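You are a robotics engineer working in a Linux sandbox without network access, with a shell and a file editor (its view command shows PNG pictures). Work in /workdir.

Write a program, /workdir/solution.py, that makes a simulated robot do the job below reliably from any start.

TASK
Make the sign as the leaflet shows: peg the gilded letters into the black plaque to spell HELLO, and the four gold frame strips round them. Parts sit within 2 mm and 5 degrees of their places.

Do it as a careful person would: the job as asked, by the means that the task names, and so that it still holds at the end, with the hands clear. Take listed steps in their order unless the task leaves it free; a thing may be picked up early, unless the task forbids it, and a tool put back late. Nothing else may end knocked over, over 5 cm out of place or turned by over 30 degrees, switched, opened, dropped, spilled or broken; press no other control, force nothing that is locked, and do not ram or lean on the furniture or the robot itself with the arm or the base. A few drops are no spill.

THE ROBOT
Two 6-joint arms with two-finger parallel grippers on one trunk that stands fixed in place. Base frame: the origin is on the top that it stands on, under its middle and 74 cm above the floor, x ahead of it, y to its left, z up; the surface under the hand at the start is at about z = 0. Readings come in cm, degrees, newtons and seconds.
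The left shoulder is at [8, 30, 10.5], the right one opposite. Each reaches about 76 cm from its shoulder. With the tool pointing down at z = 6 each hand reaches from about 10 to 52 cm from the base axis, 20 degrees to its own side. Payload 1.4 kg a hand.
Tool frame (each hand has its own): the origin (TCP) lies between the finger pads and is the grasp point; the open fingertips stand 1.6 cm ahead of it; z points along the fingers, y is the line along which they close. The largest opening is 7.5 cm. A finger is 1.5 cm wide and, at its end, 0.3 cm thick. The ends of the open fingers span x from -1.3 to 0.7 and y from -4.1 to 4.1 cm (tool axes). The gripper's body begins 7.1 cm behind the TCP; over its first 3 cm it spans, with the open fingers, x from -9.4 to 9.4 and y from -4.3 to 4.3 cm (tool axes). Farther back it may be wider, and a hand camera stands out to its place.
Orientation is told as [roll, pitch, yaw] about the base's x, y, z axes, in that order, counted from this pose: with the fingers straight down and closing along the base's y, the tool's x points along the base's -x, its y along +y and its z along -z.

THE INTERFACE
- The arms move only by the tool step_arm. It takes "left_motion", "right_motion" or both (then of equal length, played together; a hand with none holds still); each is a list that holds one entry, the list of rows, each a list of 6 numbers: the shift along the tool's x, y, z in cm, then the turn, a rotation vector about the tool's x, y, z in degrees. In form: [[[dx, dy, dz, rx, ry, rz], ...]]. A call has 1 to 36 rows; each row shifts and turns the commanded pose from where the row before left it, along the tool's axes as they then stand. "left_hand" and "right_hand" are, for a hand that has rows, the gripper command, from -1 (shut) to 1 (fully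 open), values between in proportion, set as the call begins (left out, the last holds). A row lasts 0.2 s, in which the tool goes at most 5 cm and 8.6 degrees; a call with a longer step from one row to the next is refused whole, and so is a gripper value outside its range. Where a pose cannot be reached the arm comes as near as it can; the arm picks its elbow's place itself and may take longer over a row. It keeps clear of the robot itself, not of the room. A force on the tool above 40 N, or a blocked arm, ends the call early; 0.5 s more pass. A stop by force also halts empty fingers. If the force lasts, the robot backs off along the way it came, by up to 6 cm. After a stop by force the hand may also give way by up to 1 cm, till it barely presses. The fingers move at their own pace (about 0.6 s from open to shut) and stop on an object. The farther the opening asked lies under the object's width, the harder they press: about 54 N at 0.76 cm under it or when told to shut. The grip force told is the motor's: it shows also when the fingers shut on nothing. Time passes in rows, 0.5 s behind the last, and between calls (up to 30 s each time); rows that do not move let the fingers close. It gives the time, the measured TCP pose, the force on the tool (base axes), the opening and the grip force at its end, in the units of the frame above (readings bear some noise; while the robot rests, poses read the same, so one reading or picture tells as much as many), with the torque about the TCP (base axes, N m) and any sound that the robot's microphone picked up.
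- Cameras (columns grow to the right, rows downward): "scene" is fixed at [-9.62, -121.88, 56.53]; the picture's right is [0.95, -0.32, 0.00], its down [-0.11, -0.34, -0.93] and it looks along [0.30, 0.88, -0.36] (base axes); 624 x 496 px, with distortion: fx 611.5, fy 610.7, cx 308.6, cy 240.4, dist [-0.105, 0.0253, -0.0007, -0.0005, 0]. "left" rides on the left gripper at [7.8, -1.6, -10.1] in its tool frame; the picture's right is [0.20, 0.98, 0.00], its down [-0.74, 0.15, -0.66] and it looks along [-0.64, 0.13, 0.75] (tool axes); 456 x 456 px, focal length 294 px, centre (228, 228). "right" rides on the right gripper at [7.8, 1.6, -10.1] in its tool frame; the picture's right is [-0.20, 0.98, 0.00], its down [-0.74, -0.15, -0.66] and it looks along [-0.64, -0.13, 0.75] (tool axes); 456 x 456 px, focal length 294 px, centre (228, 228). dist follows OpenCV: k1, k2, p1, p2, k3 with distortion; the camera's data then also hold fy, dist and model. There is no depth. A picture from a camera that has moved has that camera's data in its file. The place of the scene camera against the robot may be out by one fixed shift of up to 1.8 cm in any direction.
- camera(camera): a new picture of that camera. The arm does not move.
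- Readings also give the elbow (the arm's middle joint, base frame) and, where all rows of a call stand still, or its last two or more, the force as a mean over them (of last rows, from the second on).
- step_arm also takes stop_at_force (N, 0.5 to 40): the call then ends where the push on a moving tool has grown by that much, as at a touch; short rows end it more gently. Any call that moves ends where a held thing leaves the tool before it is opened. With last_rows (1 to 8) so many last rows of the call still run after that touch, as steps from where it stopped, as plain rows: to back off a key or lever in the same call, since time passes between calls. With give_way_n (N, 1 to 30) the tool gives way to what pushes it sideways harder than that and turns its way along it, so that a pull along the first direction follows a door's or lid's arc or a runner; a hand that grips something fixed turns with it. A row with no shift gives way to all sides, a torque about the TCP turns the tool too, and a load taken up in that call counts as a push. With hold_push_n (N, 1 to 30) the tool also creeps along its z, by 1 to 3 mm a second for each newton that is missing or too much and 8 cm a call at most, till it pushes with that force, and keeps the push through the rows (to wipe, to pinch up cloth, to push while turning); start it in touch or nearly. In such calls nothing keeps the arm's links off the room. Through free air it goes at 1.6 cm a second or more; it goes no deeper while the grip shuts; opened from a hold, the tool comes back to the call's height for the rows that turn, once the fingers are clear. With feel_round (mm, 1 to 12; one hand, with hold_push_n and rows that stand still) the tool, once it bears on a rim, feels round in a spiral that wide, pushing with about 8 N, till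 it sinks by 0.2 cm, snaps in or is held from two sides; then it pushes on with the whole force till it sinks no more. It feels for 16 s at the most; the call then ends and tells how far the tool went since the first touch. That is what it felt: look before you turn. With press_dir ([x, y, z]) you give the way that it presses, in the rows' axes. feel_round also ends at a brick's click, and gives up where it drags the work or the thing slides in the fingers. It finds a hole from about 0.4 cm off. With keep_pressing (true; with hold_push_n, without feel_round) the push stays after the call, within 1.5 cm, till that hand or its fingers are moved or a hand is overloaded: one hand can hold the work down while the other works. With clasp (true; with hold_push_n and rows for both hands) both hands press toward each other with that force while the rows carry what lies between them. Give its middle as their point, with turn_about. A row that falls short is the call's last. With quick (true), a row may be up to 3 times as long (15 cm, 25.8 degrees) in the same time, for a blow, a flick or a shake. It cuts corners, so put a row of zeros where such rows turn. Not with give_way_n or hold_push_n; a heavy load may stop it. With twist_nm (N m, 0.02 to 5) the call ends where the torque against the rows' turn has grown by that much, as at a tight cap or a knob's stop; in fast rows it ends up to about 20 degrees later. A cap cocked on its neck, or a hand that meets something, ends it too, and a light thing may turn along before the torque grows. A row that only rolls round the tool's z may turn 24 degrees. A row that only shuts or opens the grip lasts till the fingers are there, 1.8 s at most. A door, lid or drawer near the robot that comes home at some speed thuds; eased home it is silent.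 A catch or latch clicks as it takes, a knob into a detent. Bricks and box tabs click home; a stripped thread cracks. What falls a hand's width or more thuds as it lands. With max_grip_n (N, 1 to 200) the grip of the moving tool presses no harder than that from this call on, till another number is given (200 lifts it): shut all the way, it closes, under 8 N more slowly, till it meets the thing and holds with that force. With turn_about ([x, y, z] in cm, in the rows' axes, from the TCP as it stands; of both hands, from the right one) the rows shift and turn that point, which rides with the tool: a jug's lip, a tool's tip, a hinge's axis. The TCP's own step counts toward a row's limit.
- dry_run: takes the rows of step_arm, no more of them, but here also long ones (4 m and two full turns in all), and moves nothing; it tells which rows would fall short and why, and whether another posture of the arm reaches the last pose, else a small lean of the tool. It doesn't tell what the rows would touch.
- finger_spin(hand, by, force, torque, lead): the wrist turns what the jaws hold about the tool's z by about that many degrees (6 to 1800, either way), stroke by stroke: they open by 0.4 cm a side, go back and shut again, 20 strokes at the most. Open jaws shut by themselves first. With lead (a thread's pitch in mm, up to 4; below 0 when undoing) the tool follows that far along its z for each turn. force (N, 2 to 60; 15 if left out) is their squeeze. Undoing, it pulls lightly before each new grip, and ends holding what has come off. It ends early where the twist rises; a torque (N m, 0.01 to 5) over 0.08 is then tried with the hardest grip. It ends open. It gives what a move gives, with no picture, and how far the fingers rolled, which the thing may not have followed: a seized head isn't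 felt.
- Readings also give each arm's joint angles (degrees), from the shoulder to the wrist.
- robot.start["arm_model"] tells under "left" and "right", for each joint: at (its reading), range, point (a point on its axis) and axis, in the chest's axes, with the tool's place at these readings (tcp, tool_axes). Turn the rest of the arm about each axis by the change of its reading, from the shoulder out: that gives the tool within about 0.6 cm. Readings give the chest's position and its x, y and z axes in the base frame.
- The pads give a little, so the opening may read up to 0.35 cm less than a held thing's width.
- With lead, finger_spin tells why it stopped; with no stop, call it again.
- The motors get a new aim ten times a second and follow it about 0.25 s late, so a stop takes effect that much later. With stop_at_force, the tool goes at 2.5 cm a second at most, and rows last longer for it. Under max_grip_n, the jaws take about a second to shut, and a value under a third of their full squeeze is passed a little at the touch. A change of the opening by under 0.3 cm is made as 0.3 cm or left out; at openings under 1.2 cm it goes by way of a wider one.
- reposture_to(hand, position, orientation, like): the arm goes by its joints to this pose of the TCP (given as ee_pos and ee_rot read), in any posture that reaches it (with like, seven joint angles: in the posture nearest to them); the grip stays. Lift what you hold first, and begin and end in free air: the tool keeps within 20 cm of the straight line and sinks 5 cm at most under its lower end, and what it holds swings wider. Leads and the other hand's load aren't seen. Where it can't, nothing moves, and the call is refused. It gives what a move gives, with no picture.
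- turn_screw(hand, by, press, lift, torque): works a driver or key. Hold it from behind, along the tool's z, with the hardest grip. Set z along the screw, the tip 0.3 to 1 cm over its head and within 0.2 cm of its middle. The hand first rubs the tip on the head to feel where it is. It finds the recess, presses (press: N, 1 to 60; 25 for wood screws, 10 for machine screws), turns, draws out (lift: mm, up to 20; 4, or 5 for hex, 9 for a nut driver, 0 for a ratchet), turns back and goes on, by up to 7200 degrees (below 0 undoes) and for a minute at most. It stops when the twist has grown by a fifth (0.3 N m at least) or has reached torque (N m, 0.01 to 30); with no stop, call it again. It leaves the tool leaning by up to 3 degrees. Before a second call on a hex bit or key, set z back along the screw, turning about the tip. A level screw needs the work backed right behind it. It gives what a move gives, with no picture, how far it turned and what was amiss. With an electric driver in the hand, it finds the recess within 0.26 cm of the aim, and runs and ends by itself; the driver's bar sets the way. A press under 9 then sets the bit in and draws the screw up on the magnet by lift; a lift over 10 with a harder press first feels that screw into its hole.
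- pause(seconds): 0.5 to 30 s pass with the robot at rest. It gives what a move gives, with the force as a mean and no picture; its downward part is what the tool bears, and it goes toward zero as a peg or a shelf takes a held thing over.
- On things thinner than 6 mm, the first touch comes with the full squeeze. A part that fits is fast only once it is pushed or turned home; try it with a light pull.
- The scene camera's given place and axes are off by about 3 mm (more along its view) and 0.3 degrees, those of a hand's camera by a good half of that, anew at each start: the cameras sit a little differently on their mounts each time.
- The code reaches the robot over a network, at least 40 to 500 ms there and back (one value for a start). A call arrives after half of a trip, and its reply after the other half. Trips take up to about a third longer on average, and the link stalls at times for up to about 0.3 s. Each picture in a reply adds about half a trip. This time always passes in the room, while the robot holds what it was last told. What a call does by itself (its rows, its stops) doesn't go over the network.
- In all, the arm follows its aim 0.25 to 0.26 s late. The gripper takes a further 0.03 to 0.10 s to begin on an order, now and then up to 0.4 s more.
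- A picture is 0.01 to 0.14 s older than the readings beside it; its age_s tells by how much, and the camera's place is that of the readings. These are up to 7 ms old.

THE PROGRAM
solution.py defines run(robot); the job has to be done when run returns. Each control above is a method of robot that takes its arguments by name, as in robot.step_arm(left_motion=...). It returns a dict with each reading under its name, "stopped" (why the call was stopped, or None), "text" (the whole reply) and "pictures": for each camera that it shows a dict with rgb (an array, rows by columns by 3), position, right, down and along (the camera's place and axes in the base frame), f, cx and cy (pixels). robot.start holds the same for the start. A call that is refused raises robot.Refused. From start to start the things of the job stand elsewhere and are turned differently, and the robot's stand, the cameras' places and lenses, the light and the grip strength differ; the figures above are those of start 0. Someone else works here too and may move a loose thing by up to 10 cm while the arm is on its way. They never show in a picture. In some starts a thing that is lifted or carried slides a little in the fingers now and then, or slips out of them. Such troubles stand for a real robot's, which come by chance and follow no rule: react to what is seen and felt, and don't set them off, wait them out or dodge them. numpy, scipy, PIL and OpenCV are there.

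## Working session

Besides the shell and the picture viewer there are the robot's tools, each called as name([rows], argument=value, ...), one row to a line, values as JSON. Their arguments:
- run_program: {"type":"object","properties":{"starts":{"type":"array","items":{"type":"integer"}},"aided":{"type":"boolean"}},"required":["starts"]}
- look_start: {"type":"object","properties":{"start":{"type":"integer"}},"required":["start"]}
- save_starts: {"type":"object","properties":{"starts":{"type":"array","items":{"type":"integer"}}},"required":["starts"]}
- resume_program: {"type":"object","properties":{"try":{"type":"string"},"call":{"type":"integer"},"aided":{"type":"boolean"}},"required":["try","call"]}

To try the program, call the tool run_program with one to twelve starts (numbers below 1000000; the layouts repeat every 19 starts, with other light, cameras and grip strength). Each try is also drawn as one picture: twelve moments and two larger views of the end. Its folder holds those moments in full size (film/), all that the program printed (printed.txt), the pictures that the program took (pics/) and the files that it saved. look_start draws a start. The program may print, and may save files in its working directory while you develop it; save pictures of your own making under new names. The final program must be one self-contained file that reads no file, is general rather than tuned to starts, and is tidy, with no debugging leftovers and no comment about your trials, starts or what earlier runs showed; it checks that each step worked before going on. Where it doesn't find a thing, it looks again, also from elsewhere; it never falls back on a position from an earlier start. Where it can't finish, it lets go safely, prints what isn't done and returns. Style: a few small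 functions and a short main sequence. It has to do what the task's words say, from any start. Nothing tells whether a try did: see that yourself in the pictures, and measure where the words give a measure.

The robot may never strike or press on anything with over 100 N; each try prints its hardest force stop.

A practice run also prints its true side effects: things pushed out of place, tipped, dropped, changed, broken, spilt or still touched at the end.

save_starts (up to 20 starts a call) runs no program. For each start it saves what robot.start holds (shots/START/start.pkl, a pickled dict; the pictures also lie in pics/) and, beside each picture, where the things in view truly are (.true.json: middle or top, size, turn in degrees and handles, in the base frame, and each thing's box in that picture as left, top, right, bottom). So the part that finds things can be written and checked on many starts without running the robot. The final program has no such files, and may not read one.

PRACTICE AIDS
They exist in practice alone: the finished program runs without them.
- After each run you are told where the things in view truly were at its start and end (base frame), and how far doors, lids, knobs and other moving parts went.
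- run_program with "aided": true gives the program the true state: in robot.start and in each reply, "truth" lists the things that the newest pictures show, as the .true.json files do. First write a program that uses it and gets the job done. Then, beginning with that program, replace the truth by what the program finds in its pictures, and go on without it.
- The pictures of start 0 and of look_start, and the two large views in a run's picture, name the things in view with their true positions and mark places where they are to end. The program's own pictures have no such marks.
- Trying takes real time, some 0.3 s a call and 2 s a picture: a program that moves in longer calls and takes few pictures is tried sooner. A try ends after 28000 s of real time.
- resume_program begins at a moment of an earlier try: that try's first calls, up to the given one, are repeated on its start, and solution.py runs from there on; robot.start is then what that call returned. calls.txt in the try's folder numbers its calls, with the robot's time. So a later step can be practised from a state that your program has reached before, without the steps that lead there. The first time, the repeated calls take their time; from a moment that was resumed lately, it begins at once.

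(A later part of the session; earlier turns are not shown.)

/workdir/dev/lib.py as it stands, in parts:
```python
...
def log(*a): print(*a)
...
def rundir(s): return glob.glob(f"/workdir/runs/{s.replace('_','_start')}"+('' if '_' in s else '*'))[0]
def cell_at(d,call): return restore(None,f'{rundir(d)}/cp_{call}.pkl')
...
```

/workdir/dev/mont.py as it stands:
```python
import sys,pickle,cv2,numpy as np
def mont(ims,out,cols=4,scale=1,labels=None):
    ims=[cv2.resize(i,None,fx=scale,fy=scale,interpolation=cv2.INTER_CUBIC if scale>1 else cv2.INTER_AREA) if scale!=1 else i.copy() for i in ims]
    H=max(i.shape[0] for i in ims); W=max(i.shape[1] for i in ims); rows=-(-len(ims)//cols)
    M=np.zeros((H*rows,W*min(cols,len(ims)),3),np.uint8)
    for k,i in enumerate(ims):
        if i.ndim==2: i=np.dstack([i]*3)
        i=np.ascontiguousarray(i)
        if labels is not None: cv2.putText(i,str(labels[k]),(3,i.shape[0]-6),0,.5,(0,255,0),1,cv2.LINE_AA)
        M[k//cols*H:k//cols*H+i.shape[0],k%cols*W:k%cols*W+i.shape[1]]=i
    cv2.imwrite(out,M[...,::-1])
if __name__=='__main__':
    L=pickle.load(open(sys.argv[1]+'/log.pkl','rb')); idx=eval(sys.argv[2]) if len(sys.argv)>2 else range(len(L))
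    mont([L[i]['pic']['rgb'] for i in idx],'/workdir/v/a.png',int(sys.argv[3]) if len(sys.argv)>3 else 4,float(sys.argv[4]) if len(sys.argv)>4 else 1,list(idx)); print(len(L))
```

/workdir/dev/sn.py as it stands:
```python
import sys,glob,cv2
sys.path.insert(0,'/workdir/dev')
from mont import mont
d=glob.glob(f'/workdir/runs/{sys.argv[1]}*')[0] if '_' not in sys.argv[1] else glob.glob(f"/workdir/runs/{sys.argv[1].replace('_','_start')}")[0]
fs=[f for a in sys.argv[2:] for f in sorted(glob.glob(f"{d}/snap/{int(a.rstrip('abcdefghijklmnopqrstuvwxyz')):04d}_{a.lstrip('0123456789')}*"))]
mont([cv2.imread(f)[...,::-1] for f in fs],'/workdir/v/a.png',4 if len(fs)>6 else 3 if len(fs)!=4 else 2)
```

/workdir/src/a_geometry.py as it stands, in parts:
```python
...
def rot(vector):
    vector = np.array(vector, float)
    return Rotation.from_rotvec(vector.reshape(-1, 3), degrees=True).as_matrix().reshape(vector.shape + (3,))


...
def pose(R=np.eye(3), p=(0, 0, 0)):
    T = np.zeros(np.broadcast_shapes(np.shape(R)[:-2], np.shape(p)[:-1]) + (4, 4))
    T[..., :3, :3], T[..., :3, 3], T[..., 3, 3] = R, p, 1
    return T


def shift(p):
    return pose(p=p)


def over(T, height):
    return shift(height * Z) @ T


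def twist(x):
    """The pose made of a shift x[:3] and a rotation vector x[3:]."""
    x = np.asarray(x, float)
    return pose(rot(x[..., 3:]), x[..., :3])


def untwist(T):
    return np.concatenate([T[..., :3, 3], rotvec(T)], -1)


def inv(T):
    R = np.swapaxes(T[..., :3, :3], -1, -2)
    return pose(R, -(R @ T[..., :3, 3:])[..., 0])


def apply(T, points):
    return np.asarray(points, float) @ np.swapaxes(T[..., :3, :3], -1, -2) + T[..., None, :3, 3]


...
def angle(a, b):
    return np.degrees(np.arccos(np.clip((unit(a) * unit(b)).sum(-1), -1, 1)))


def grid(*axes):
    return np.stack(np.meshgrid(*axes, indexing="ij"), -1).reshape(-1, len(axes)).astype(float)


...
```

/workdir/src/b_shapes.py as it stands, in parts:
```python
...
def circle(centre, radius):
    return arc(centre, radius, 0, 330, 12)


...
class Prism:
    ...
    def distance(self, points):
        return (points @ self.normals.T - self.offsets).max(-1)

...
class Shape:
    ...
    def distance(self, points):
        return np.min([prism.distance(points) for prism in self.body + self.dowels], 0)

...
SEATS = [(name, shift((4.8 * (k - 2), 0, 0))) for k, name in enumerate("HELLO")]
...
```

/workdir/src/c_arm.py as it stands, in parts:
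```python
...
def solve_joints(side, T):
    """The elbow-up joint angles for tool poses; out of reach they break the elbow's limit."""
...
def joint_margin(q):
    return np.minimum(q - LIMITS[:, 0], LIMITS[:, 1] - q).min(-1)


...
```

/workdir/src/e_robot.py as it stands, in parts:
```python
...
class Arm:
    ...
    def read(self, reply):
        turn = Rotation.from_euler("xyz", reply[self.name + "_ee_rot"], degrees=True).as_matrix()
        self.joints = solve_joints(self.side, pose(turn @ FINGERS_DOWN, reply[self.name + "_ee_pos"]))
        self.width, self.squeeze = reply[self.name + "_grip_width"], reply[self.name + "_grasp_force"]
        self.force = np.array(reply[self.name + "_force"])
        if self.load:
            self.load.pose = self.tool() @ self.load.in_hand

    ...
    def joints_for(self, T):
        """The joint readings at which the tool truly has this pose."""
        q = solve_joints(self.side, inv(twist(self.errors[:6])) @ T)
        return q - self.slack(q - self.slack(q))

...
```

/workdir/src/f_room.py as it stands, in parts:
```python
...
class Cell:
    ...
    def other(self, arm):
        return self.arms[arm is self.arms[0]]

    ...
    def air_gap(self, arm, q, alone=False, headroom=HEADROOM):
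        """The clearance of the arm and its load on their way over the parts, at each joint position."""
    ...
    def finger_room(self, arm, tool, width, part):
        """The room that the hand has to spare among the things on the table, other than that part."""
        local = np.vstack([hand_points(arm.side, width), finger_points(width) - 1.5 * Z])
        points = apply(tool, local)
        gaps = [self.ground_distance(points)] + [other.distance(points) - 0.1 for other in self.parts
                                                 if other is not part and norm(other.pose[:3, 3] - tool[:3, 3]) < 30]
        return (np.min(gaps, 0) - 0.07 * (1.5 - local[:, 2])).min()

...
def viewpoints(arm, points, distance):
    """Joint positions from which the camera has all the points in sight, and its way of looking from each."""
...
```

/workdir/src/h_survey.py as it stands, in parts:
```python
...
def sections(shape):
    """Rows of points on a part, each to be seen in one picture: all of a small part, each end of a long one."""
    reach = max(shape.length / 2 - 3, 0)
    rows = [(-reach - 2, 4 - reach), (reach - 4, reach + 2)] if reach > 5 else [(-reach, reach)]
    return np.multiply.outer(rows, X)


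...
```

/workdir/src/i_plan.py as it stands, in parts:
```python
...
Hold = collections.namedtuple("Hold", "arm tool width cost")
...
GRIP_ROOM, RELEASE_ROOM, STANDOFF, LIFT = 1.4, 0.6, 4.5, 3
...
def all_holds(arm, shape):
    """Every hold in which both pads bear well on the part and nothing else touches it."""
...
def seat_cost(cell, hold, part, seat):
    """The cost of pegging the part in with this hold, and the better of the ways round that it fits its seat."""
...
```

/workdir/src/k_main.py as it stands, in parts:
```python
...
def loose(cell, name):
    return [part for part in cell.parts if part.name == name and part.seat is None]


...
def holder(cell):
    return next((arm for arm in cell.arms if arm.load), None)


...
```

View /workdir/start0/pics/000_scene.png

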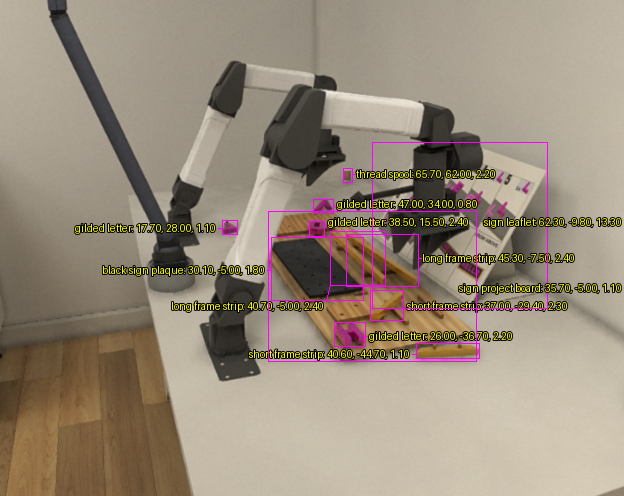

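```bash
cd /workdir && cat > dev/t40.py <<'EOF'
exec(open('/workdir/dev/lib.py').read())
import glob,re
for run in ('016_0','016_1','016_5'):
    L=open(rundir(run)+'/log.txt').read()
    call=int(re.findall(r'\[(\d+) \d+\] == checkpoint peg',L)[7+(run=='016_1')*0])
    cell=cell_at(run,call); arm=holder(cell); part=arm.load
    print(run,call,part.name,arm.name,untwist(cell.plaque))
    for name,seat in SEATS[7:]:
        tool=cell.plaque@over(seat,LIFT)@inv(part.in_hand)
        arm.joints=arm.joints_for(tool); part.pose=arm.tool()@part.in_hand
        helper=cell.other(arm)
        points=apply(cell.plaque@over(seat,1),sections(part.shape))[0]
        print(' seat',untwist(cell.plaque@seat),'tool x',tool[:3,0],'z',tool[:3,2],arm.joints)
        region=(np.array(points)[:,None]+grid([-2,2],[-2,2],[-1,1])).reshape(-1,3)
        for d in (19,24,30,36):
            options,sights=viewpoints(helper,region,d)
            if len(options):
                g=cell.air_gap(helper,options); g1=cell.air_gap(helper,options,alone=True)
                hidden=np.mean([(arm.distance(p-sights[:,None]*np.c_[3:21:3])<0.5).any(1) for p in points],0)
                print('   ',d,len(options),(g1>2).sum(),(g>2).sum(),((g>2)&(hidden==0)).sum(), np.sort(angle(sights[(g>2)&(hidden==0)],-Z))[::10].round())
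            else: print('   ',d,0)
EOF
python dev/t40.py
```

```text
016_0 430 short strip right [ 30.18  -4.28   2.4    0.     0.   -88.5 ]
 seat [29.81 10.12  2.4   0.    0.    1.5 ] tool x [-0.97 -0.03 -0.26] z [ 0.26  0.01 -0.97] [57.74 44.15 53.62 76.42 12.52 56.97]
    19 1711 940 0 0 []
    24 1866 1104 62 62 [30. 35. 37. 41. 44. 51. 62.]
    30 727 499 152 125 [26. 34. 38. 43. 45. 46. 48. 50. 51. 53. 56. 60. 61.]
    36 57 54 46 23 [34. 49. 57.]
 seat [  30.56  -18.68    2.4    -0.     -0.   -178.5 ] tool x [ 0.97  0.03 -0.26] z [-0.26 -0.01 -0.97] [  22.23    6.35  109.16   81.53   -5.49 -158.46]
    19 693 361 0 0 []
    24 1139 693 71 71 [28. 37. 45. 52. 56. 60. 62. 63.]
    30 941 556 411 395 [27. 31. 34. 36. 37. 39. 41. 41. 43. 43. 44. 45. 46. 47. 47. 48. 48. 49. 50. 51. 51. 52. 53. 53. 54. 55. 55. 55. 56. 57. 57. 58. 58. 59. 60. 60. 61. 62. 62. 63.]
    36 784 407 403 380 [29. 31. 34. 36. 38. 39. 40. 41. 42. 44. 44. 45. 46. 47. 47. 48. 49. 49. 50. 51. 52. 53. 53. 54. 54. 54. 55. 56. 57. 57. 58. 59. 59. 60. 60. 61. 62. 63.]
016_1 632 short strip left [ 28.69   5.03   2.4    0.     0.   -89.8 ]
 seat [28.64 19.43  2.4   0.    0.    0.2 ] tool x [-1.   -0.01 -0.01] z [ 0.01  0.08 -1.  ] [-24.72   6.63 109.39  62.1   -5.74 -24.79]
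    19 711 344 0 0 []
    24 1120 659 43 42 [37. 49. 56. 60. 63.]
    30 974 533 393 357 [33. 35. 38. 39. 40. 41. 42. 43. 44. 45. 46. 46. 47. 48. 49. 50. 50. 51. 51. 52. 53. 53. 54. 55. 56. 57. 57. 58. 58. 59. 59. 60. 61. 62. 62. 63.]
    36 781 416 414 366 [32. 36. 37. 38. 39. 41. 42. 43. 44. 45. 46. 46. 47. 48. 49. 49. 51. 51. 52. 52. 53. 53. 54. 55. 55. 56. 56. 57. 58. 58. 59. 60. 60. 61. 61. 62. 63.]
 seat [  28.74   -9.37    2.4    -0.     -0.   -179.8 ] tool x [ 1.    0.01 -0.01] z [-0.01 -0.08 -1.  ] [-64.17  34.02  71.04  67.4    1.22 115.66]
    19 1776 955 2 1 [34.]
    24 1859 1063 75 72 [28. 35. 36. 39. 40. 43. 49. 60.]
    30 723 468 112 90 [25. 35. 40. 44. 47. 50. 52. 56. 59.]
    36 57 55 40 25 [44. 51. 54.]
016_5 453 long strip left [ 29.5    4.87   2.4    0.     0.   -89.86]
 seat [29.47 19.27  2.4   0.    0.    0.14] tool x [ 1.  0. -0.] z [-0. -0. -1.] [-28.71 -10.07 125.69  63.39   0.86 152.87]
    19 418 161 1 1 [63.]
    24 1260 478 51 51 [35. 46. 53. 57. 60. 63.]
    30 1017 401 292 277 [30. 34. 37. 39. 40. 42. 43. 44. 45. 46. 47. 48. 49. 50. 51. 52. 53. 54. 55. 56. 57. 58. 59. 60. 60. 61. 61. 63.]
    36 717 321 320 307 [29. 32. 35. 37. 39. 41. 43. 43. 45. 46. 47. 48. 49. 50. 51. 51. 52. 53. 54. 55. 55. 56. 56. 57. 57. 59. 59. 60. 61. 62. 63.]
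 seat [  29.54   -9.53    2.4    -0.     -0.   -179.86] tool x [-1. -0. -0.] z [ 0.  0. -1.] [-54.48  55.99  33.23  89.18   0.86 -52.9 ]
    19 1187 677 0 0 []
    24 1616 1275 46 45 [29. 36. 40. 46. 55.]
    30 1204 935 216 193 [29. 33. 36. 39. 41. 43. 44. 46. 48. 50. 52. 53. 54. 56. 57. 58. 60. 60. 61. 63.]
    36 607 446 271 192 [32. 35. 41. 42. 43. 45. 47. 49. 50. 51. 52. 53. 53. 55. 58. 59. 60. 61. 61. 63.]
```

```bash
cd /workdir && grep -n "" runs/016_start12/log.txt | awk -F'[][ ]' '$2>=470' | cut -c1-200 | tail -32; echo; grep -n "seated\|SETB\|pushed\|  at \|felt\|chosen\|handover" runs/016_start13/log.txt | cut -c1-220 | tail -32
```

```text
215:[471 886]   stopped: stopped in row 5 (left hand): the force on the tool changed by as much as was asked; the commanded pose now lies on the row's line, as far along as the tool got
216:[471 886]   pushed [ 0.07 -0.12 -0.16  0.07 -0.06 -0.07] [-1.8  3.1  5.2]
217:[476 891]   sign [ 0.02 -0.07  0.05 -0.15 -0.01  0.15] 0.63 [217. -18.]
218:[478 894]   sign [-0.05 -0.11 -0.06 -0.14  0.17 -0.18] 0.67 [233. -13.]
219:[480 897]   sign [ 0.07  0.1   0.06 -0.04  0.06 -0.05] 0.69 [330. -16.]
220:[480 897] seated long strip [ 0.01 -0.04  0.01  0.01 -0.07 -0.09] 0.86 0.87
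221:[480 897] == checkpoint short strip
222:[480 897] chosen short strip right 11.0 [-3.7  0.5  0.7 90.  -0.  -0. ] 1.4 part [ 46.48 -35.08   1.53  75.66  54.33  55.52]
223:[486 912] sight [-0.    0.07 -0.01  0.04  0.11  0.31] 0.71 0.85
224:[488 914] sight [ 0.02 -0.08 -0.01 -0.    0.1  -0.03] 0.7 0.87
225:[490 917] gripped 1.4 1.32 54.8 [-0.   -0.09  0.05 -0.01 -0.03 -0.16] [-1.  1.  3.]
226:[493 920]   in hand [-0.06 -0.07 -0.01 -0.04 -0.02 -0.15] 0.54 0.86
227:[493 920] handover left [  0.     0.     1.78   0.   180.     0.  ] 1.2 [  18.97    6.97   14.08   14.16  -47.98 -140.7 ] 0.9212981662101247
228:[493 920] == checkpoint hand
229:[495 927]   in hand [ 0.    0.02 -0.    0.    0.02  0.19] 0.66 0.88
230:[499 936] sight [ 0.2  -0.37  0.14 -0.91 -0.03  0.39] 0.52 0.52
231:[502 940] SETBACK the short strip is not where it was
232:[502 940] == checkpoint short strip
233:[502 940] handover left [   0.28    0.      1.74   -0.   -165.     -0.  ] 1.2 [  18.58    7.45   14.87   -4.66  -54.19 -144.53] 1.158729597733048
234:[502 940] == checkpoint hand
235:[505 950]   in hand [ 0.01 -0.01 -0.01 -0.01  0.19  0.15] 0.6 0.88
236:[509 958] sight [ 0.15 -0.42  0.16 -2.36 -1.1   1.57] 0.65 0.73
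237:[511 960] sight [-0.07 -0.15  0.02 -2.24 -1.4   0.76] 0.61 0.77
238:[513 963] gripped 1.2 1.17 54.8 [-0.02 -0.04  0.06  0.36  0.04  0.32] [-1.   0.  -0.1]
239:[518 972]   in hand [ 0.08  0.14 -0.    0.    0.05  2.55] 0.34 0.73
240:[518 972] handover right [-4.18  0.    0.57  0.   75.    0.  ] 1.2 [ 32.6    7.72  14.45 -52.84  -6.31  66.75] 1.9518251063272483
241:[518 972] == checkpoint hand
242:[521 987]   in hand [ 0.05  0.11  0.   -0.   -0.09 -0.53] 0.37 0.82
243:[521 987] SETBACK there is no free way for the arm
244:[521 987] cpu 103

104:[297 668]   pushed [ 0.06  0.02 -0.21  0.05  0.02 -0.24] [ 0.5  0.8 20.2]
107:[304 679] seated L [ 0.11  0.01 -0.02  0.07 -0.01  0.04] 0.67 1.0
109:[304 679] chosen O left 4.9 [   0.      0.      2.05  127.28 -127.28    0.  ] 3.6 part [19.47 41.84  0.96  0.46 -0.25 15.22]
123:[325 719]   at [ 0.01 -0.05 -0.01  0.01 -0.05 -0.02] [-2.4  2.3  5. ]
124:[326 721]   pushed [ 0.03 -0.13 -0.18  0.02 -0.14 -0.17] [ 1.5 -0.4 18.8]
127:[333 732] seated O [-0.05 -0.03 -0.01 -0.07 -0.04 -0.06] 0.69 0.99
129:[333 732] chosen long strip left 8.3 [   0.28    0.      1.74   -0.   -165.     -0.  ] 1.2 part [39.59  9.53  2.02 -0.79 -0.88 89.71]
146:[357 779]   at [-0.11  0.02  0.57 -0.11 -0.04  0.64] [-2.4  2.5 -1.1]
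148:[358 785]   felt: ['the left tool went since the first touch: [0.03, 0.16, -0.61]']
152:[360 785]   at [-0.27  0.07 -0.06 -0.27 -0.   -0.04] [ 2.6 -3.4  4.3]
154:[362 795]   pushed [-0.33  0.08 -0.   -0.33  0.05 -0.1 ] [-1.9  1.7  3.4]
158:[371 808] seated long strip [ 0.02  0.22 -0.2   0.02  0.01  0.13] 0.76 0.9
159:[371 808] SETBACK the long strip is not home
162:[393 866] chosen long strip left 4.8 [  0.     0.     2.05   0.   180.     0.  ] 1.2 part [ 34.01   9.59   2.33  -0.94   1.07 -90.46]
191:[426 916]   at [-0.29 -0.23  0.9  -0.29 -0.18  0.47] [-0.9  0.6  1.2]
193:[427 930]   felt: ['the left tool went since the first touch: [0.25, -0.26, -0.81]']
197:[429 930]   at [-0.05  0.01  0.03 -0.05  0.14 -0.3 ] [ 0.8 -1.1  2. ]
199:[431 938]   pushed [-0.17  0.04  0.06 -0.17  0.26 -0.31] [-0.9  0.1  3. ]
203:[440 951] seated long strip [ 0.02  0.22 -0.2   0.02  0.02  0.14] 0.7 0.89
204:[440 951] SETBACK the long strip is not home
208:[466 1020] chosen long strip left 5.0 [  0.     0.     2.05   0.   180.     0.  ] 1.2 part [ 34.15   9.63   2.12  -0.3    0.66 -90.34]
237:[499 1068]   at [-0.07 -0.04  0.09 -0.08 -0.16  0.55] [-0.6  1.5  1.4]
238:[500 1087]   felt: ['the left tool went since the first touch: [-0.02, -0.04, -0.03]']
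242:[502 1087]   at [-0.1   0.01  0.12 -0.1  -0.13  0.51] [-3.3  1.9  6.1]
243:[503 1106]   felt: ['the left tool went since the first touch: [0.02, -0.05, -0.03]']
247:[505 1106]   at [-0.08  0.01  0.12 -0.08 -0.11  0.55] [ 2.3 -5.5 11.4]
248:[506 1125]   felt: ['the left tool went since the first touch: [0.02, -0.02, -0.02]']
252:[508 1125]   at [-0.07  0.03  0.11 -0.07 -0.15  0.55] [ 2.5 -2.5  9.2]
272:[523 1144]   at [-0.12  0.03  0.02 -0.12  0.11 -0.08] [-1.7  0.5  4.3]
274:[525 1151]   pushed [-0.22  0.06  0.01 -0.22  0.16 -0.2 ] [-2.2  2.5  3.1]
278:[534 1164] seated long strip [-0.04  0.17  0.22 -0.04  0.03  0.04] 0.63 0.88
279:[534 1164] SETBACK the long strip is not home
```

```bash
cd /workdir && sed -n 128,160p runs/016_start13/log.txt | cut -c1-160; ls runs/016_start13/snap | awk -F_ '$1>=362 && $1<=371'; python dev/sn.py 016_13 367 369 371
```

```text
[333 732] == checkpoint long strip
[333 732] chosen long strip left 8.3 [   0.28    0.      1.74   -0.   -165.     -0.  ] 1.2 part [39.59  9.53  2.02 -0.79 -0.88 89.71]
[338 745] sight [ 0.15  0.03 -0.    0.03  0.26  0.14] 0.83 0.9
[340 747] sight [-0.18  0.   -0.01  0.03  0.23 -0.37] 0.76 0.88
[342 751] gripped 1.2 1.1 59.8 [-0.02 -0.16  0.13 -0.03 -0.04 -0.11] [-5.3  1.8  0.5]
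[345 754]   in hand [-0.05  0.06  0.01  0.01 -0.18  0.05] 0.63 0.93
[345 754] == checkpoint peg
[350 771]   sign [-0.04  0.17 -0.1   0.02  0.17 -0.03] 0.56 [137.  19.]
[351 771]   sign [-0.13  0.14  0.   -0.03  0.04  0.36] 0.77 [328.  41.]
[351 771]   in hand [ 0.39 -0.02  0.07  0.09  0.43  0.13] 0.71 0.71
[353 775]   sign [ 0.03  0.25 -0.04  0.03 -0.01  0.04] 0.68 [173.  20.]
[354 775]   sign [-0.11  0.15  0.03 -0.01  0.05  0.35] 0.72 [271.  37.]
[354 775]   in hand [ 0.09  0.01  0.05  0.14 -0.36  0.01] 0.73 0.74
[354 775] line up [ 0.04  0.04 -0.15  0.04 -0.03  0.04] [0.8 0.3 1.5]
[355 779]   stopped: stopped in row 5 (left hand): the force on the tool changed by as much as was asked; the commanded pose now lies on the row's line, as far 
[356 779]   sign [ 0.01  0.25 -0.07  0.12 -0.08  0.04] 0.67 [165.  18.]
[357 779]   sign [-0.1   0.16  0.04  0.02  0.05  0.4 ] 0.69 [207.  36.]
[357 779]   in hand [ 0.04  0.    0.03  0.11  0.18 -0.  ] 0.75 0.75
[357 779]   at [-0.11  0.02  0.57 -0.11 -0.04  0.64] [-2.4  2.5 -1.1]
[358 785]   stopped: stopped in row 1 (left hand): it sank and bears again, or is held from two sides; the commanded pose is now the measured one
[358 785]   felt: ['the left tool went since the first touch: [0.03, 0.16, -0.61]']
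[359 785]   sign [ 0.03  0.27 -0.04  0.09 -0.05  0.11] 0.66 [153.  15.]
[360 785]   sign [-0.08  0.17  0.04  0.06  0.06  0.36] 0.7 [174.  34.]
[360 785]   in hand [ 0.01  0.01  0.05  0.1  -0.18 -0.05] 0.75 0.76
[360 785]   at [-0.27  0.07 -0.06 -0.27 -0.   -0.04] [ 2.6 -3.4  4.3]
[362 795]   stopped: stopped in row 5 (left hand): the force on the tool changed by as much as was asked; the commanded pose now lies on the row's line, as far 
[362 795]   pushed [-0.33  0.08 -0.   -0.33  0.05 -0.1 ] [-1.9  1.7  3.4]
[367 801]   sign [-0.1   0.14 -0.1  -0.01  0.07 -0.12] 0.69 [204.  22.]
[369 805]   sign [ 0.19  0.21 -0.01  0.09 -0.02 -0.02] 0.7 [233.  19.]
[371 808]   sign [ 0.08  0.08  0.01 -0.23 -0.   -0.02] 0.79 [88. 33.]
[371 808] seated long strip [ 0.02  0.22 -0.2   0.02  0.01  0.13] 0.76 0.9
[371 808] SETBACK the long strip is not home
[393 866] inspect long strip [ 34.01   9.59   2.33  -0.94   1.07 -90.46] 100 [('lo', 95)] 0.79 0.83
0367_sign.jpg
0369_sign.jpg
0371_seated0.jpg
0371_seated1.jpg
0371_seated2.jpg
0371_sign.jpg
```

View /workdir/v/a.png

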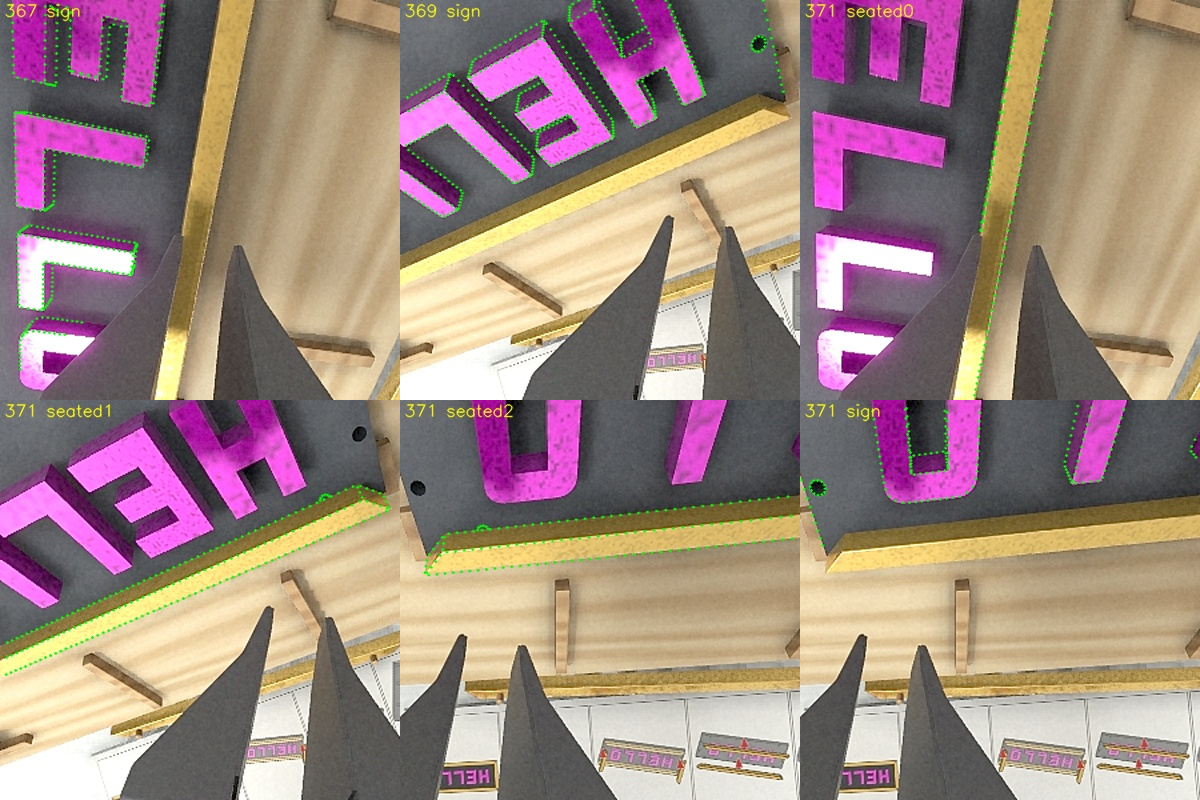

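```bash
cd /workdir && python dev/sn.py 016_12 486 493 495 499 505 509 511 518 521
```

```text
(no output)
```

View /workdir/v/a.png

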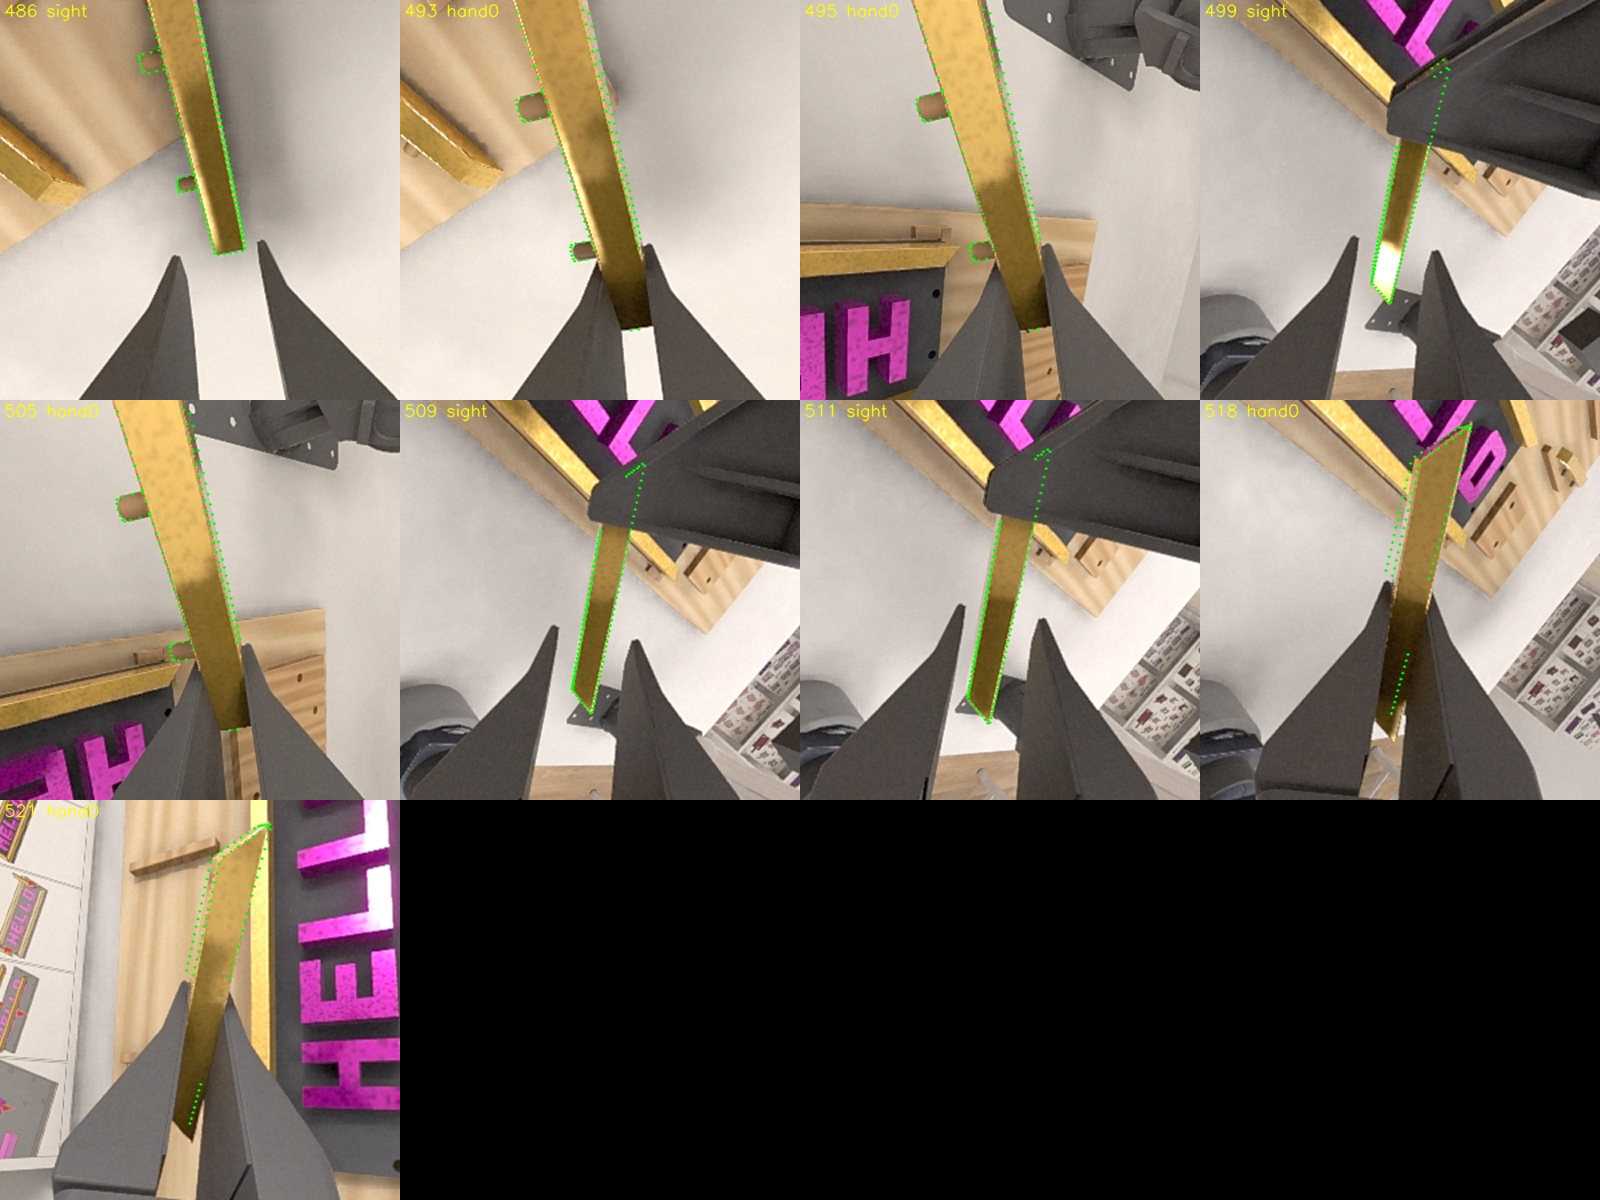

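```bash
cd /workdir && cat > dev/t41.py <<'EOF'
exec(open('/workdir/dev/lib.py').read())
cell=cell_at('016_12',518); arm=holder(cell); part=arm.load
print(untwist(inv(part.in_hand)))
seat=SEATS[7][1]
for tool in (inv(part.in_hand), twist([0.28,0,1.74,0,-165,0])):
    hold=Hold(arm,tool,1.2,0)
    T=cell.plaque@seat; tl=T@tool
    q = solve_joints(arm.side, np.array([tl, tl @ shift(-STANDOFF * Z), over(tl, LIFT)])) - arm.errors[6:12]
    print(seat_cost(cell,hold,part,seat)[0],q,cell.finger_room(arm,tl,1.8,part),cell.air_gap(arm,q,alone=True,headroom=-3))
R=rot([-4.66,-54.19,-144.53]); print(R.T@[-2.36,-1.1,1.57],R.T@[-2.24,-1.4,.76],R.T@[.15,-.42,.16],R.T@[-.07,-.15,.02])
cell=cell_at('016_18',int(sorted(glob.glob(rundir('016_18')+'/cp_*'),key=lambda f:int(f.split('_')[-1][:-4]))[-1].split('_')[-1][:-4]))
for p in cell.parts: print(p.name,untwist(p.pose),p.seat is not None)
part=[p for p in loose(cell,'L')][0]
for arm in cell.arms:
    rows=[]
    for h in all_holds(arm,part.shape):
        tool=part.pose@h.tool; lean=angle(tool[:3,2],-Z)
        if lean>60: continue
        q = solve_joints(arm.side, np.array([tool, tool @ shift(-STANDOFF * Z), over(tool, LIFT)])) - arm.errors[6:12]
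        rows.append((joint_margin(q).min(),lean,cell.finger_room(arm,tool,h.width+GRIP_ROOM,part),cell.air_gap(arm,q,alone=True,headroom=-3).min(),h.width,*q[0]))
    rows=np.array(sorted(rows,reverse=True)); print(arm.name,len(rows)); print(rows[:14])
EOF
python dev/t41.py; grep -n "SETB\|chosen\|inspect\|handover\|stopped" runs/016_start18/log.txt | cut -c1-170 | tail -20
```

```text
[   0.58    0.18    1.38    5.24 -163.73   -7.81]
inf [[-26.36  27.42  95.65  70.06   5.29 -30.85]
 [-26.    27.87  84.88  80.4    5.18 -30.51]
 [-26.36  25.57  91.29  76.25   5.29 -30.85]] -0.3250942826271057 [6.26 7.6  9.26]
2.7823718211844732 [[-25.51  24.2   98.8   66.98   8.9  -25.98]
 [-24.69  24.13  88.72  77.23   8.71 -25.18]
 [-25.51  22.39  94.31  73.29   8.9  -25.98]] 0.14876078069210052 [6.58 9.99 9.57]
[2.87 0.69 0.73] [ 2.71  0.45 -0.09] [ 0.06  0.44 -0.16] [ 0.12  0.08 -0.07]
O [ 38.38  25.18   1.72   0.08  28.8  152.6 ] False
E [ 23.9   -5.24   2.4   -0.    -0.   -90.2 ] True
L [ 23.88 -10.04   2.4   -0.    -0.   -90.2 ] True
long strip [ 35.74 -10.18   1.74   0.35   0.36  86.19] False
long strip [ 39.46 -10.18   1.72  -1.48   2.01 -89.7 ] False
short strip [  42.3   -34.43    1.34  -21.46    1.6  -170.63] False
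short strip [ 26.2  -44.54   1.98   0.55  -0.15 -10.79] False
H [23.91 -0.44  2.4   0.    0.   89.8 ] True
L [  11.9    25.65    1.49    3.02 -179.86   -1.03] False
left 219
[[ 19.08  59.34  -4.33  -4.36   1.1   63.63  26.25 150.92  56.36  24.32 -16.47]
 [ 18.88  15.66  -0.35  -3.45   3.6  -67.28 -11.84 146.59  57.48  -5.2   19.  ]
 [ 18.68  15.11  -0.36  -1.01   5.   -14.61 -12.01 146.43  57.75   3.86 -17.26]
 [ 18.32   0.66   0.34  -3.28   3.6  -60.38 -31.24 151.5   57.88  -0.05  26.58]
 [ 18.15   0.66   0.33  -1.5    5.   -20.43 -31.82 151.6   58.07  -0.4  -23.47]
 [ 18.11  59.34  -4.04  -3.93   1.1   64.53  25.85 149.85  58.06  23.58 -15.93]
 [ 18.04  15.66  -0.32  -2.46   1.1  -59.32 -16.68 149.88  58.18  -7.17  26.76]
 [ 17.93  59.34  -4.32  -3.71   1.1   65.71  27.37 148.28  58.38  22.59 -15.22]
 [ 17.67   0.66   0.61  -3.19   3.6  -60.38 -31.48 150.96  58.65  -0.05  26.58]
 [ 17.5    0.66   0.6   -1.54   5.   -20.44 -32.05 151.06  58.84  -0.4  -23.48]
 [ 17.5   15.66   0.21  -2.97   3.6  -67.47 -12.29 145.46  59.09  -5.15  18.82]
 [ 17.46  59.34  -3.9   -3.7    1.1   64.93  25.68 149.34  58.84  23.24 -15.69]
 [ 17.37   0.66  -0.24  -3.37   3.6  -60.37 -30.68 152.63  56.18  -0.05  26.59]
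 [ 17.3   15.11   0.2   -0.76   5.   -14.48 -12.46 145.3   59.34   3.82 -17.14]]
right 219
[[43.72 45.66 -0.32  0.47  1.1  81.28 38.14 88.48  6.42 -7.07 -5.02]
 [43.67 45.66 -0.51  0.45  1.1  81.33 38.7  87.99  6.35 -7.04 -4.99]
 [43.45 45.66 -0.31  0.41  1.1  81.55 40.64 84.16  8.21 -6.88 -4.83]
 [43.4  45.66 -0.5   0.42  1.1  81.6  41.21 83.64  8.17 -6.85 -4.8 ]
 [43.31 45.66 -0.9   0.45  1.1  81.69 42.43 82.49  8.09 -6.78 -4.73]
 [42.74 45.66 -0.35  0.19  3.6  82.26 32.8  97.48  2.68 -6.38 -4.33]
 [42.7  45.66 -0.54  0.13  3.6  82.3  33.36 97.04  2.55 -6.35 -4.3 ]
 [42.61 45.66 -0.94  0.02  3.6  82.39 34.55 96.09  2.3  -6.28 -4.23]
 [41.84 30.66  0.33 -0.18  3.6  83.16 43.37 72.08 32.39 -3.86 -5.18]
 [41.81 30.66  0.1  -0.17  3.6  83.19 43.82 71.82 32.19 -3.85 -5.16]
 [41.76 30.66 -0.4  -0.18  3.6  83.24 44.82 71.23 31.78 -3.82 -5.11]
 [30.77 30.66  0.36 -0.48  1.1  82.22 50.68 59.02 38.21 -4.34 -6.  ]
 [30.47 30.66  0.12 -0.54  1.1  82.25 51.16 58.67 38.07 -4.32 -5.97]
 [29.77 30.66 -0.38 -0.68  1.1  82.31 52.22 57.87 37.81 -4.29 -5.92]]
3:[113 260] inspect O [ 38.38  25.18   1.72   0.08  28.8  152.6 ] 54 [('O', 42), ('E', 41)] 0.55 0.97
4:[119 275] inspect L [  11.86   25.61    1.5     2.82 -179.74   -0.71] 30 [('O', 1), ('O', 0)] 0.48 0.91
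5:[125 290] inspect E [44.37 15.75  1.28 26.7  -2.95 34.6 ] 51 [('E', 39), ('H', 38)] 0.51 0.97
6:[131 306] inspect L [ 12.34  14.95   0.86  19.51  -0.26 109.9 ] 36 [('L', 15), ('O', 4)] 0.53 0.96
7:[141 331] inspect long strip [ 35.74 -10.18   1.74   0.35   0.36  86.19] 81 [('lo', 78)] 0.77 0.83
8:[151 355] inspect long strip [ 39.46 -10.18   1.72  -1.48   2.01 -89.7 ] 95 [('lo', 89)] 0.68 0.86
9:[158 373] inspect short strip [  42.3   -34.43    1.34  -21.46    1.6  -170.63] 43 [('sh', 36)] 0.68 0.74
10:[164 383] inspect short strip [ 26.2  -44.54   1.98   0.55  -0.15 -10.79] 49 [('sh', 42)] 0.7 0.82
11:[170 397] inspect H [ 36.44 -46.29   1.54  16.75  -6.56 -25.79] 62 [('H', 51), ('E', 43)] 0.78 0.94
13:[170 397] chosen H right 4.5 [  0.     0.     1.78 127.28 127.28   0.  ] 3.6 part [ 36.44 -46.29   1.54  16.75  -6.56 -25.79]
33:[198 442] chosen E left 19.2 [  0.     2.49   1.64 110.4  110.4  -29.58] 3.6 part [44.37 15.75  1.28 26.7  -2.95 34.6 ]
38:[211 478] handover right [  0.    -2.45   0.7  -69.28 -69.28 -69.28] 3.6 [ 32.09 -12.02  15.28 -35.61 -28.07  -5.62] 1.9427703885458651
45:[226 517] handover left [ -0.35   0.     2.     0.   165.     0.  ] 5 [ 32.38  -7.61  12.97 -41.29 -28.77  10.95] 0.8929662097595628
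67:[261 572] chosen L left 7.7 [  -1.25    0.5     1.78  127.28 -127.28    0.  ] 1.1 part [ 12.34  14.95   0.86  19.51  -0.26 109.9 ]
78:[280 606]   stopped: stopped in row 5 (left hand): the force on the tool changed by as much as was asked; the commanded pose now lies on the row's line, as far along a
87:[289 635] SETBACK no L is in sight and in reach
88:[297 651] inspect L [ 11.89  25.65   1.5   -2.88 179.91   1.83] 28 [('L', 1), ('O', -1)] 0.44 0.91
90:[297 651] SETBACK no L is in sight and in reach
91:[305 671] inspect L [  11.9    25.65    1.49    3.02 -179.86   -1.03] 31 [('L', 6), ('O', 3)] 0.47 0.94
93:[305 671] SETBACK no L is in sight and in reach
```

```bash
cd /workdir && awk -F'[][ ]' '$2>=470' runs/016_start1/log.txt | grep -v " sign " | cut -c1-170 | head -50; echo;  awk -F'[][ ]' '$2>=400 && $2<=455' runs/016_start5/log.txt | grep -v " sign " | cut -c1-170
```

```text
[475 814] seated long strip [ 0.02  0.03  0.    0.02  0.03 -0.01] 0.83 0.89
[475 814] == checkpoint short strip
[475 814] chosen short strip left 18.7 [ -0.54   0.     1.64 173.87  -0.    46.59] 1.2 part [ 34.96 -14.15   1.91   0.77   2.44   6.46]
[480 830] sight [ 0.01 -0.05 -0.   -0.03 -0.01 -0.32] 0.61 0.83
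[482 832] sight [ 0.11  0.12 -0.01 -0.06 -0.01  0.25] 0.6 0.82
[484 835] gripped 1.2 1.12 53.6 [ 0.04  0.15  0.01 -0.49  0.3  -0.05] [-2.5  8.1  0.5]
[487 838]   in hand [-0.06  0.02 -0.   -0.01 -0.03 -0.06] 0.42 0.87
[487 838] handover right [  3.45   0.     0.27  46.59   0.   173.87] 1.2 [ 32.35 -10.68  14.8  -87.85  59.86  59.83] 1.3103011558375253
[487 838] == checkpoint hand
[488 847]   stopped: stopped in row 24 (left hand): the held thing left the tool; the commanded pose is now the measured one
[488 847] SETBACK stopped in row 24 (left hand): the held thing left the tool; the commanded pose is now the measured one
[502 876] inspect L [ 28.39   0.24   0.62 -90.56 -39.36  35.66] -10 [('L', -11), ('O', -13)] 0.01 0.0
[509 892] inspect L [ 23.71  -4.18   4.67 151.62  -6.12  96.14] -2 [('L', -7), ('E', -7)] 0.08 0.0
[515 906] inspect O [ 28.33  -4.77   2.36 -75.89   2.48 -58.18] -6 [('L', -8), ('L', -8)] 0.05 0.39
[517 910] inspect L [ 26.82  -4.58   1.41 -29.77 125.85  88.02] -11 [('H', -11), ('E', -11)] 0.05 0.16
[523 921] inspect short strip [ 27.07 -12.55   1.67 -87.64   0.16   0.04] 43 [('sh', 39)] 0.57 0.76
[529 933] inspect short strip [  33.4   -20.97    1.96    3.61    2.27 -175.29] 41 [('sh', 34)] 0.58 0.81
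[529 933] == checkpoint short strip
[529 933] SETBACK no short strip is in sight and in reach
[546 967] inspect E [ 23.66  -3.52   1.97  84.61   5.02 147.75] -5 [('O', -5), ('L', -6)] 0.22 0.58
[548 973] inspect L [  23.65   -2.38    3.33   26.02 -118.8   -14.57] -9 [('O', -12), ('L', -12)] 0.4 0.09
[555 990] inspect L [  28.47   -3.61    1.7   -52.5  -104.64   50.78] -7 [('O', -8), ('H', -8)] 0.03 0.1
[561 1001] inspect L [22.69 -6.14  1.9   2.51 98.26  2.12] -10 [('L', -15), ('E', -16)] 0.32 0.05
[567 1011] inspect short strip [ 27.13 -12.59   1.61 -87.15   0.01  -0.11] 44 [('sh', 37)] 0.56 0.77
[573 1021] inspect short strip [  33.43  -21.      1.93    3.19    1.56 -175.39] 42 [('sh', 35)] 0.58 0.79
[573 1021] == checkpoint short strip
[573 1021] chosen short strip right 12.3 [  3.7   -1.35   0.7    0.   127.28 127.28] 1.4 part [ 27.13 -12.59   1.61 -87.15   0.01  -0.11]
[578 1032] sight [ 0.01  0.03  0.01 -0.18 -0.06  0.21] 0.58 0.84
[580 1034] sight [-0.05  0.1  -0.   -0.2   0.03  0.07] 0.59 0.84
[582 1036] gripped 1.4 1.3 53.3 [0.   0.05 0.09 0.22 0.11 0.09] [-2.9 -2.4  0.9]
[585 1039]   in hand [-0.03 -0.02 -0.    0.01 -0.18 -0.01] 0.4 0.86
[585 1039] handover left [  0.     0.     1.78   0.   180.     0.  ] 1.2 [ 29.25   0.67  12.21 -39.09 -22.63  -9.95] 0.8294746379722394
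[585 1039] == checkpoint hand
[587 1044]   in hand [-0.    0.01  0.01 -0.   -0.3  -0.3 ] 0.51 0.86
[591 1050] sight [ 0.03 -0.09  0.01 -1.74  0.48 -0.54] 0.58 0.71
[593 1051] sight [-0.09 -0.22 -0.04 -0.5  -0.38 -0.17] 0.62 0.74
[595 1054] gripped 1.2 1.12 53.0 [-0.02  0.    0.06 -0.31 -0.16 -0.37] [-1.9  0.8  1.5]
[600 1062]   in hand [-0.   -0.12  0.01 -0.01  0.01 -0.64] 0.5 0.77
[600 1062] handover right [-4.13  0.    0.45  0.   60.    0.  ] 1.2 [ 32.12   8.    13.87 -41.5   21.49  65.62] 1.6537969180703778
[600 1062] == checkpoint hand
[602 1069]   in hand [ 0.04 -0.04 -0.01  0.04  0.23  0.05] 0.49 0.77
[606 1079] sight [ 0.11 -0.03 -0.02 -0.24 -0.18 -0.36] 0.56 0.61
[608 1081] sight [-0.18  0.15  0.03 -0.31 -0.39  0.75] 0.55 0.63
[610 1084] gripped 1.2 1.12 53.1 [-0.04  0.    0.06  0.04 -0.03  0.04] [-0.7 -2.   2.4]
[615 1091]   in hand [-0.02  0.04  0.01  0.1   0.1   0.94] 0.55 0.69
[615 1091] handover left [  0.     0.     1.78   0.   180.     0.  ] 1.2 [ 34.47  11.19  12.59 -61.9    5.34  60.37] 1.6718566749241237
[615 1091] == checkpoint hand
[617 1094]   in hand [-0.    0.    0.01  0.1   0.04  0.15] 0.53 0.69
[621 1099] sight [-0.03 -0.06 -0.03  1.6   1.55 -1.27] 0.59 0.8
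[623 1101] sight [-0.05 -0.12 -0.09  1.5   1.49 -0.86] 0.48 0.79

[402 870] gripped 1.2 1.1 56.1 [-0.02  0.02 -0.02 -0.08 -0.15  0.19] [ 5.1 -3.   4.6]
[405 873]   in hand [-0.    0.01 -0.    0.    0.   -0.04] 0.44 0.85
[405 873] == checkpoint peg
[411 881]   in hand [-0.1   0.03 -0.08 -0.17  0.48 -0.3 ] 0.76 0.83
[414 885]   in hand [ 0.37  0.    1.05 -0.27 -0.1  -0.33] 0.8 0.85
[414 885] line up [ 0.01  0.05 -1.09  0.01 -0.   -1.09] [ 0.2 -1.1  2. ]
[415 888]   stopped: stopped in row 3 (left hand): the held thing left the tool; the commanded pose is now the measured one
[417 888] SETBACK the long strip slipped out of the fingers
[441 942] inspect long strip [24.36  4.8   2.72 -1.35  1.25 88.98] 75 [('lo', 71)] 0.76 0.84
[441 942] == checkpoint long strip
[441 942] chosen long strip left 4.3 [  0.     0.     1.78 180.    -0.     0.  ] 1.2 part [24.36  4.8   2.72 -1.35  1.25 88.98]
[446 950] sight [ 0.1  -0.03  0.    0.01  0.13  0.26] 0.47 0.83
[448 953] sight [ 0.03 -0.01  0.   -0.    0.22 -0.04] 0.46 0.83
[450 956] gripped 1.2 1.1 56.1 [-0.01 -0.05  0.04  0.23 -0.05  0.12] [-2.   2.   0.8]
[453 960]   in hand [-0.    0.01 -0.    0.01  0.06  0.14] 0.56 0.84
[453 960] == checkpoint peg
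```

```bash
cd /workdir && cat > dev/t42.py <<'EOF'
exec(open('/workdir/dev/lib.py').read())
import json
out=[]
for s in (0,3,18,12):
    d=pickle.load(open(f'shots/{s}/start.pkl','rb')); p=d['pictures']['scene']
    print(s,{k:v for k,v in p.items() if k!='rgb'})
    R=np.array([p['right'],p['down'],p['along']]); K=np.array([[p['f'],0,p['cx']],[0,p.get('fy',p['f']),p['cy']],[0,0,1]])
    im=cv2.resize(p['rgb'],None,fx=2,fy=2,interpolation=cv2.INTER_CUBIC)
    def pr(P): 
        l=(np.array(P,float)-p['position'])@R.T
        return cv2.projectPoints(l,np.zeros(3),np.zeros(3),K,np.array(p.get('dist',[0]*5),float))[0][:,0]*2
    for x in range(-20,11,5):
        for q in pr([(x,0,z) for z in range(0,61,5)]): cv2.circle(im,tuple(q.round().astype(int)),2,(255,0,0) if x else (0,255,0),-1)
    for q in pr([(x,-30,z) for x in (1,6,11) for z in (0,5,10,15)]): cv2.circle(im,tuple(q.round().astype(int)),2,(0,255,255),-1)
    out.append(im[:800,:700])
mont(out,'v/a.png',2)
EOF
python dev/t42.py
```

```text
0 {'position': array([  -9.62, -121.88,   56.53]), 'right': array([ 0.95, -0.32,  0.  ]), 'down': array([-0.11, -0.34, -0.93]), 'along': array([ 0.3 ,  0.88, -0.36]), 'f': 611.5, 'cx': 308.6, 'cy': 240.4, 'fy': 610.7, 'dist': array([-0.1 ,  0.03, -0.  , -0.  ,  0.  ]), 'model': 'radial', 'age_s': 0.03}
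3 {'position': array([ -8.46, -37.9 , 134.69]), 'right': array([ 0.7 , -0.72,  0.  ]), 'down': array([-0.67, -0.65, -0.37]), 'along': array([ 0.27,  0.26, -0.93]), 'f': 608.4, 'cx': 308.6, 'cy': 240.4, 'fy': 607.6, 'dist': array([-0.1 ,  0.03, -0.  , -0.  ,  0.  ]), 'model': 'radial', 'age_s': 0.041}
18 {'position': array([-33.61, -72.32,  54.22]), 'right': array([ 0.74, -0.67,  0.  ]), 'down': array([-0.3 , -0.33, -0.9 ]), 'along': array([ 0.6 ,  0.66, -0.45]), 'f': 477.1, 'cx': 308.6, 'cy': 240.4, 'fy': 476.5, 'dist': array([-0.1 ,  0.03, -0.  , -0.  ,  0.  ]), 'model': 'radial', 'age_s': 0.095}
12 {'position': array([-53.61,  96.99,  55.88]), 'right': array([-0.73, -0.68,  0.  ]), 'down': array([-0.23,  0.24, -0.94]), 'along': array([ 0.64, -0.69, -0.33]), 'f': 611.5, 'cx': 308.6, 'cy': 240.4, 'fy': 610.7, 'dist': array([-0.1 ,  0.03, -0.  , -0.  ,  0.  ]), 'model': 'radial', 'age_s': 0.067}
```

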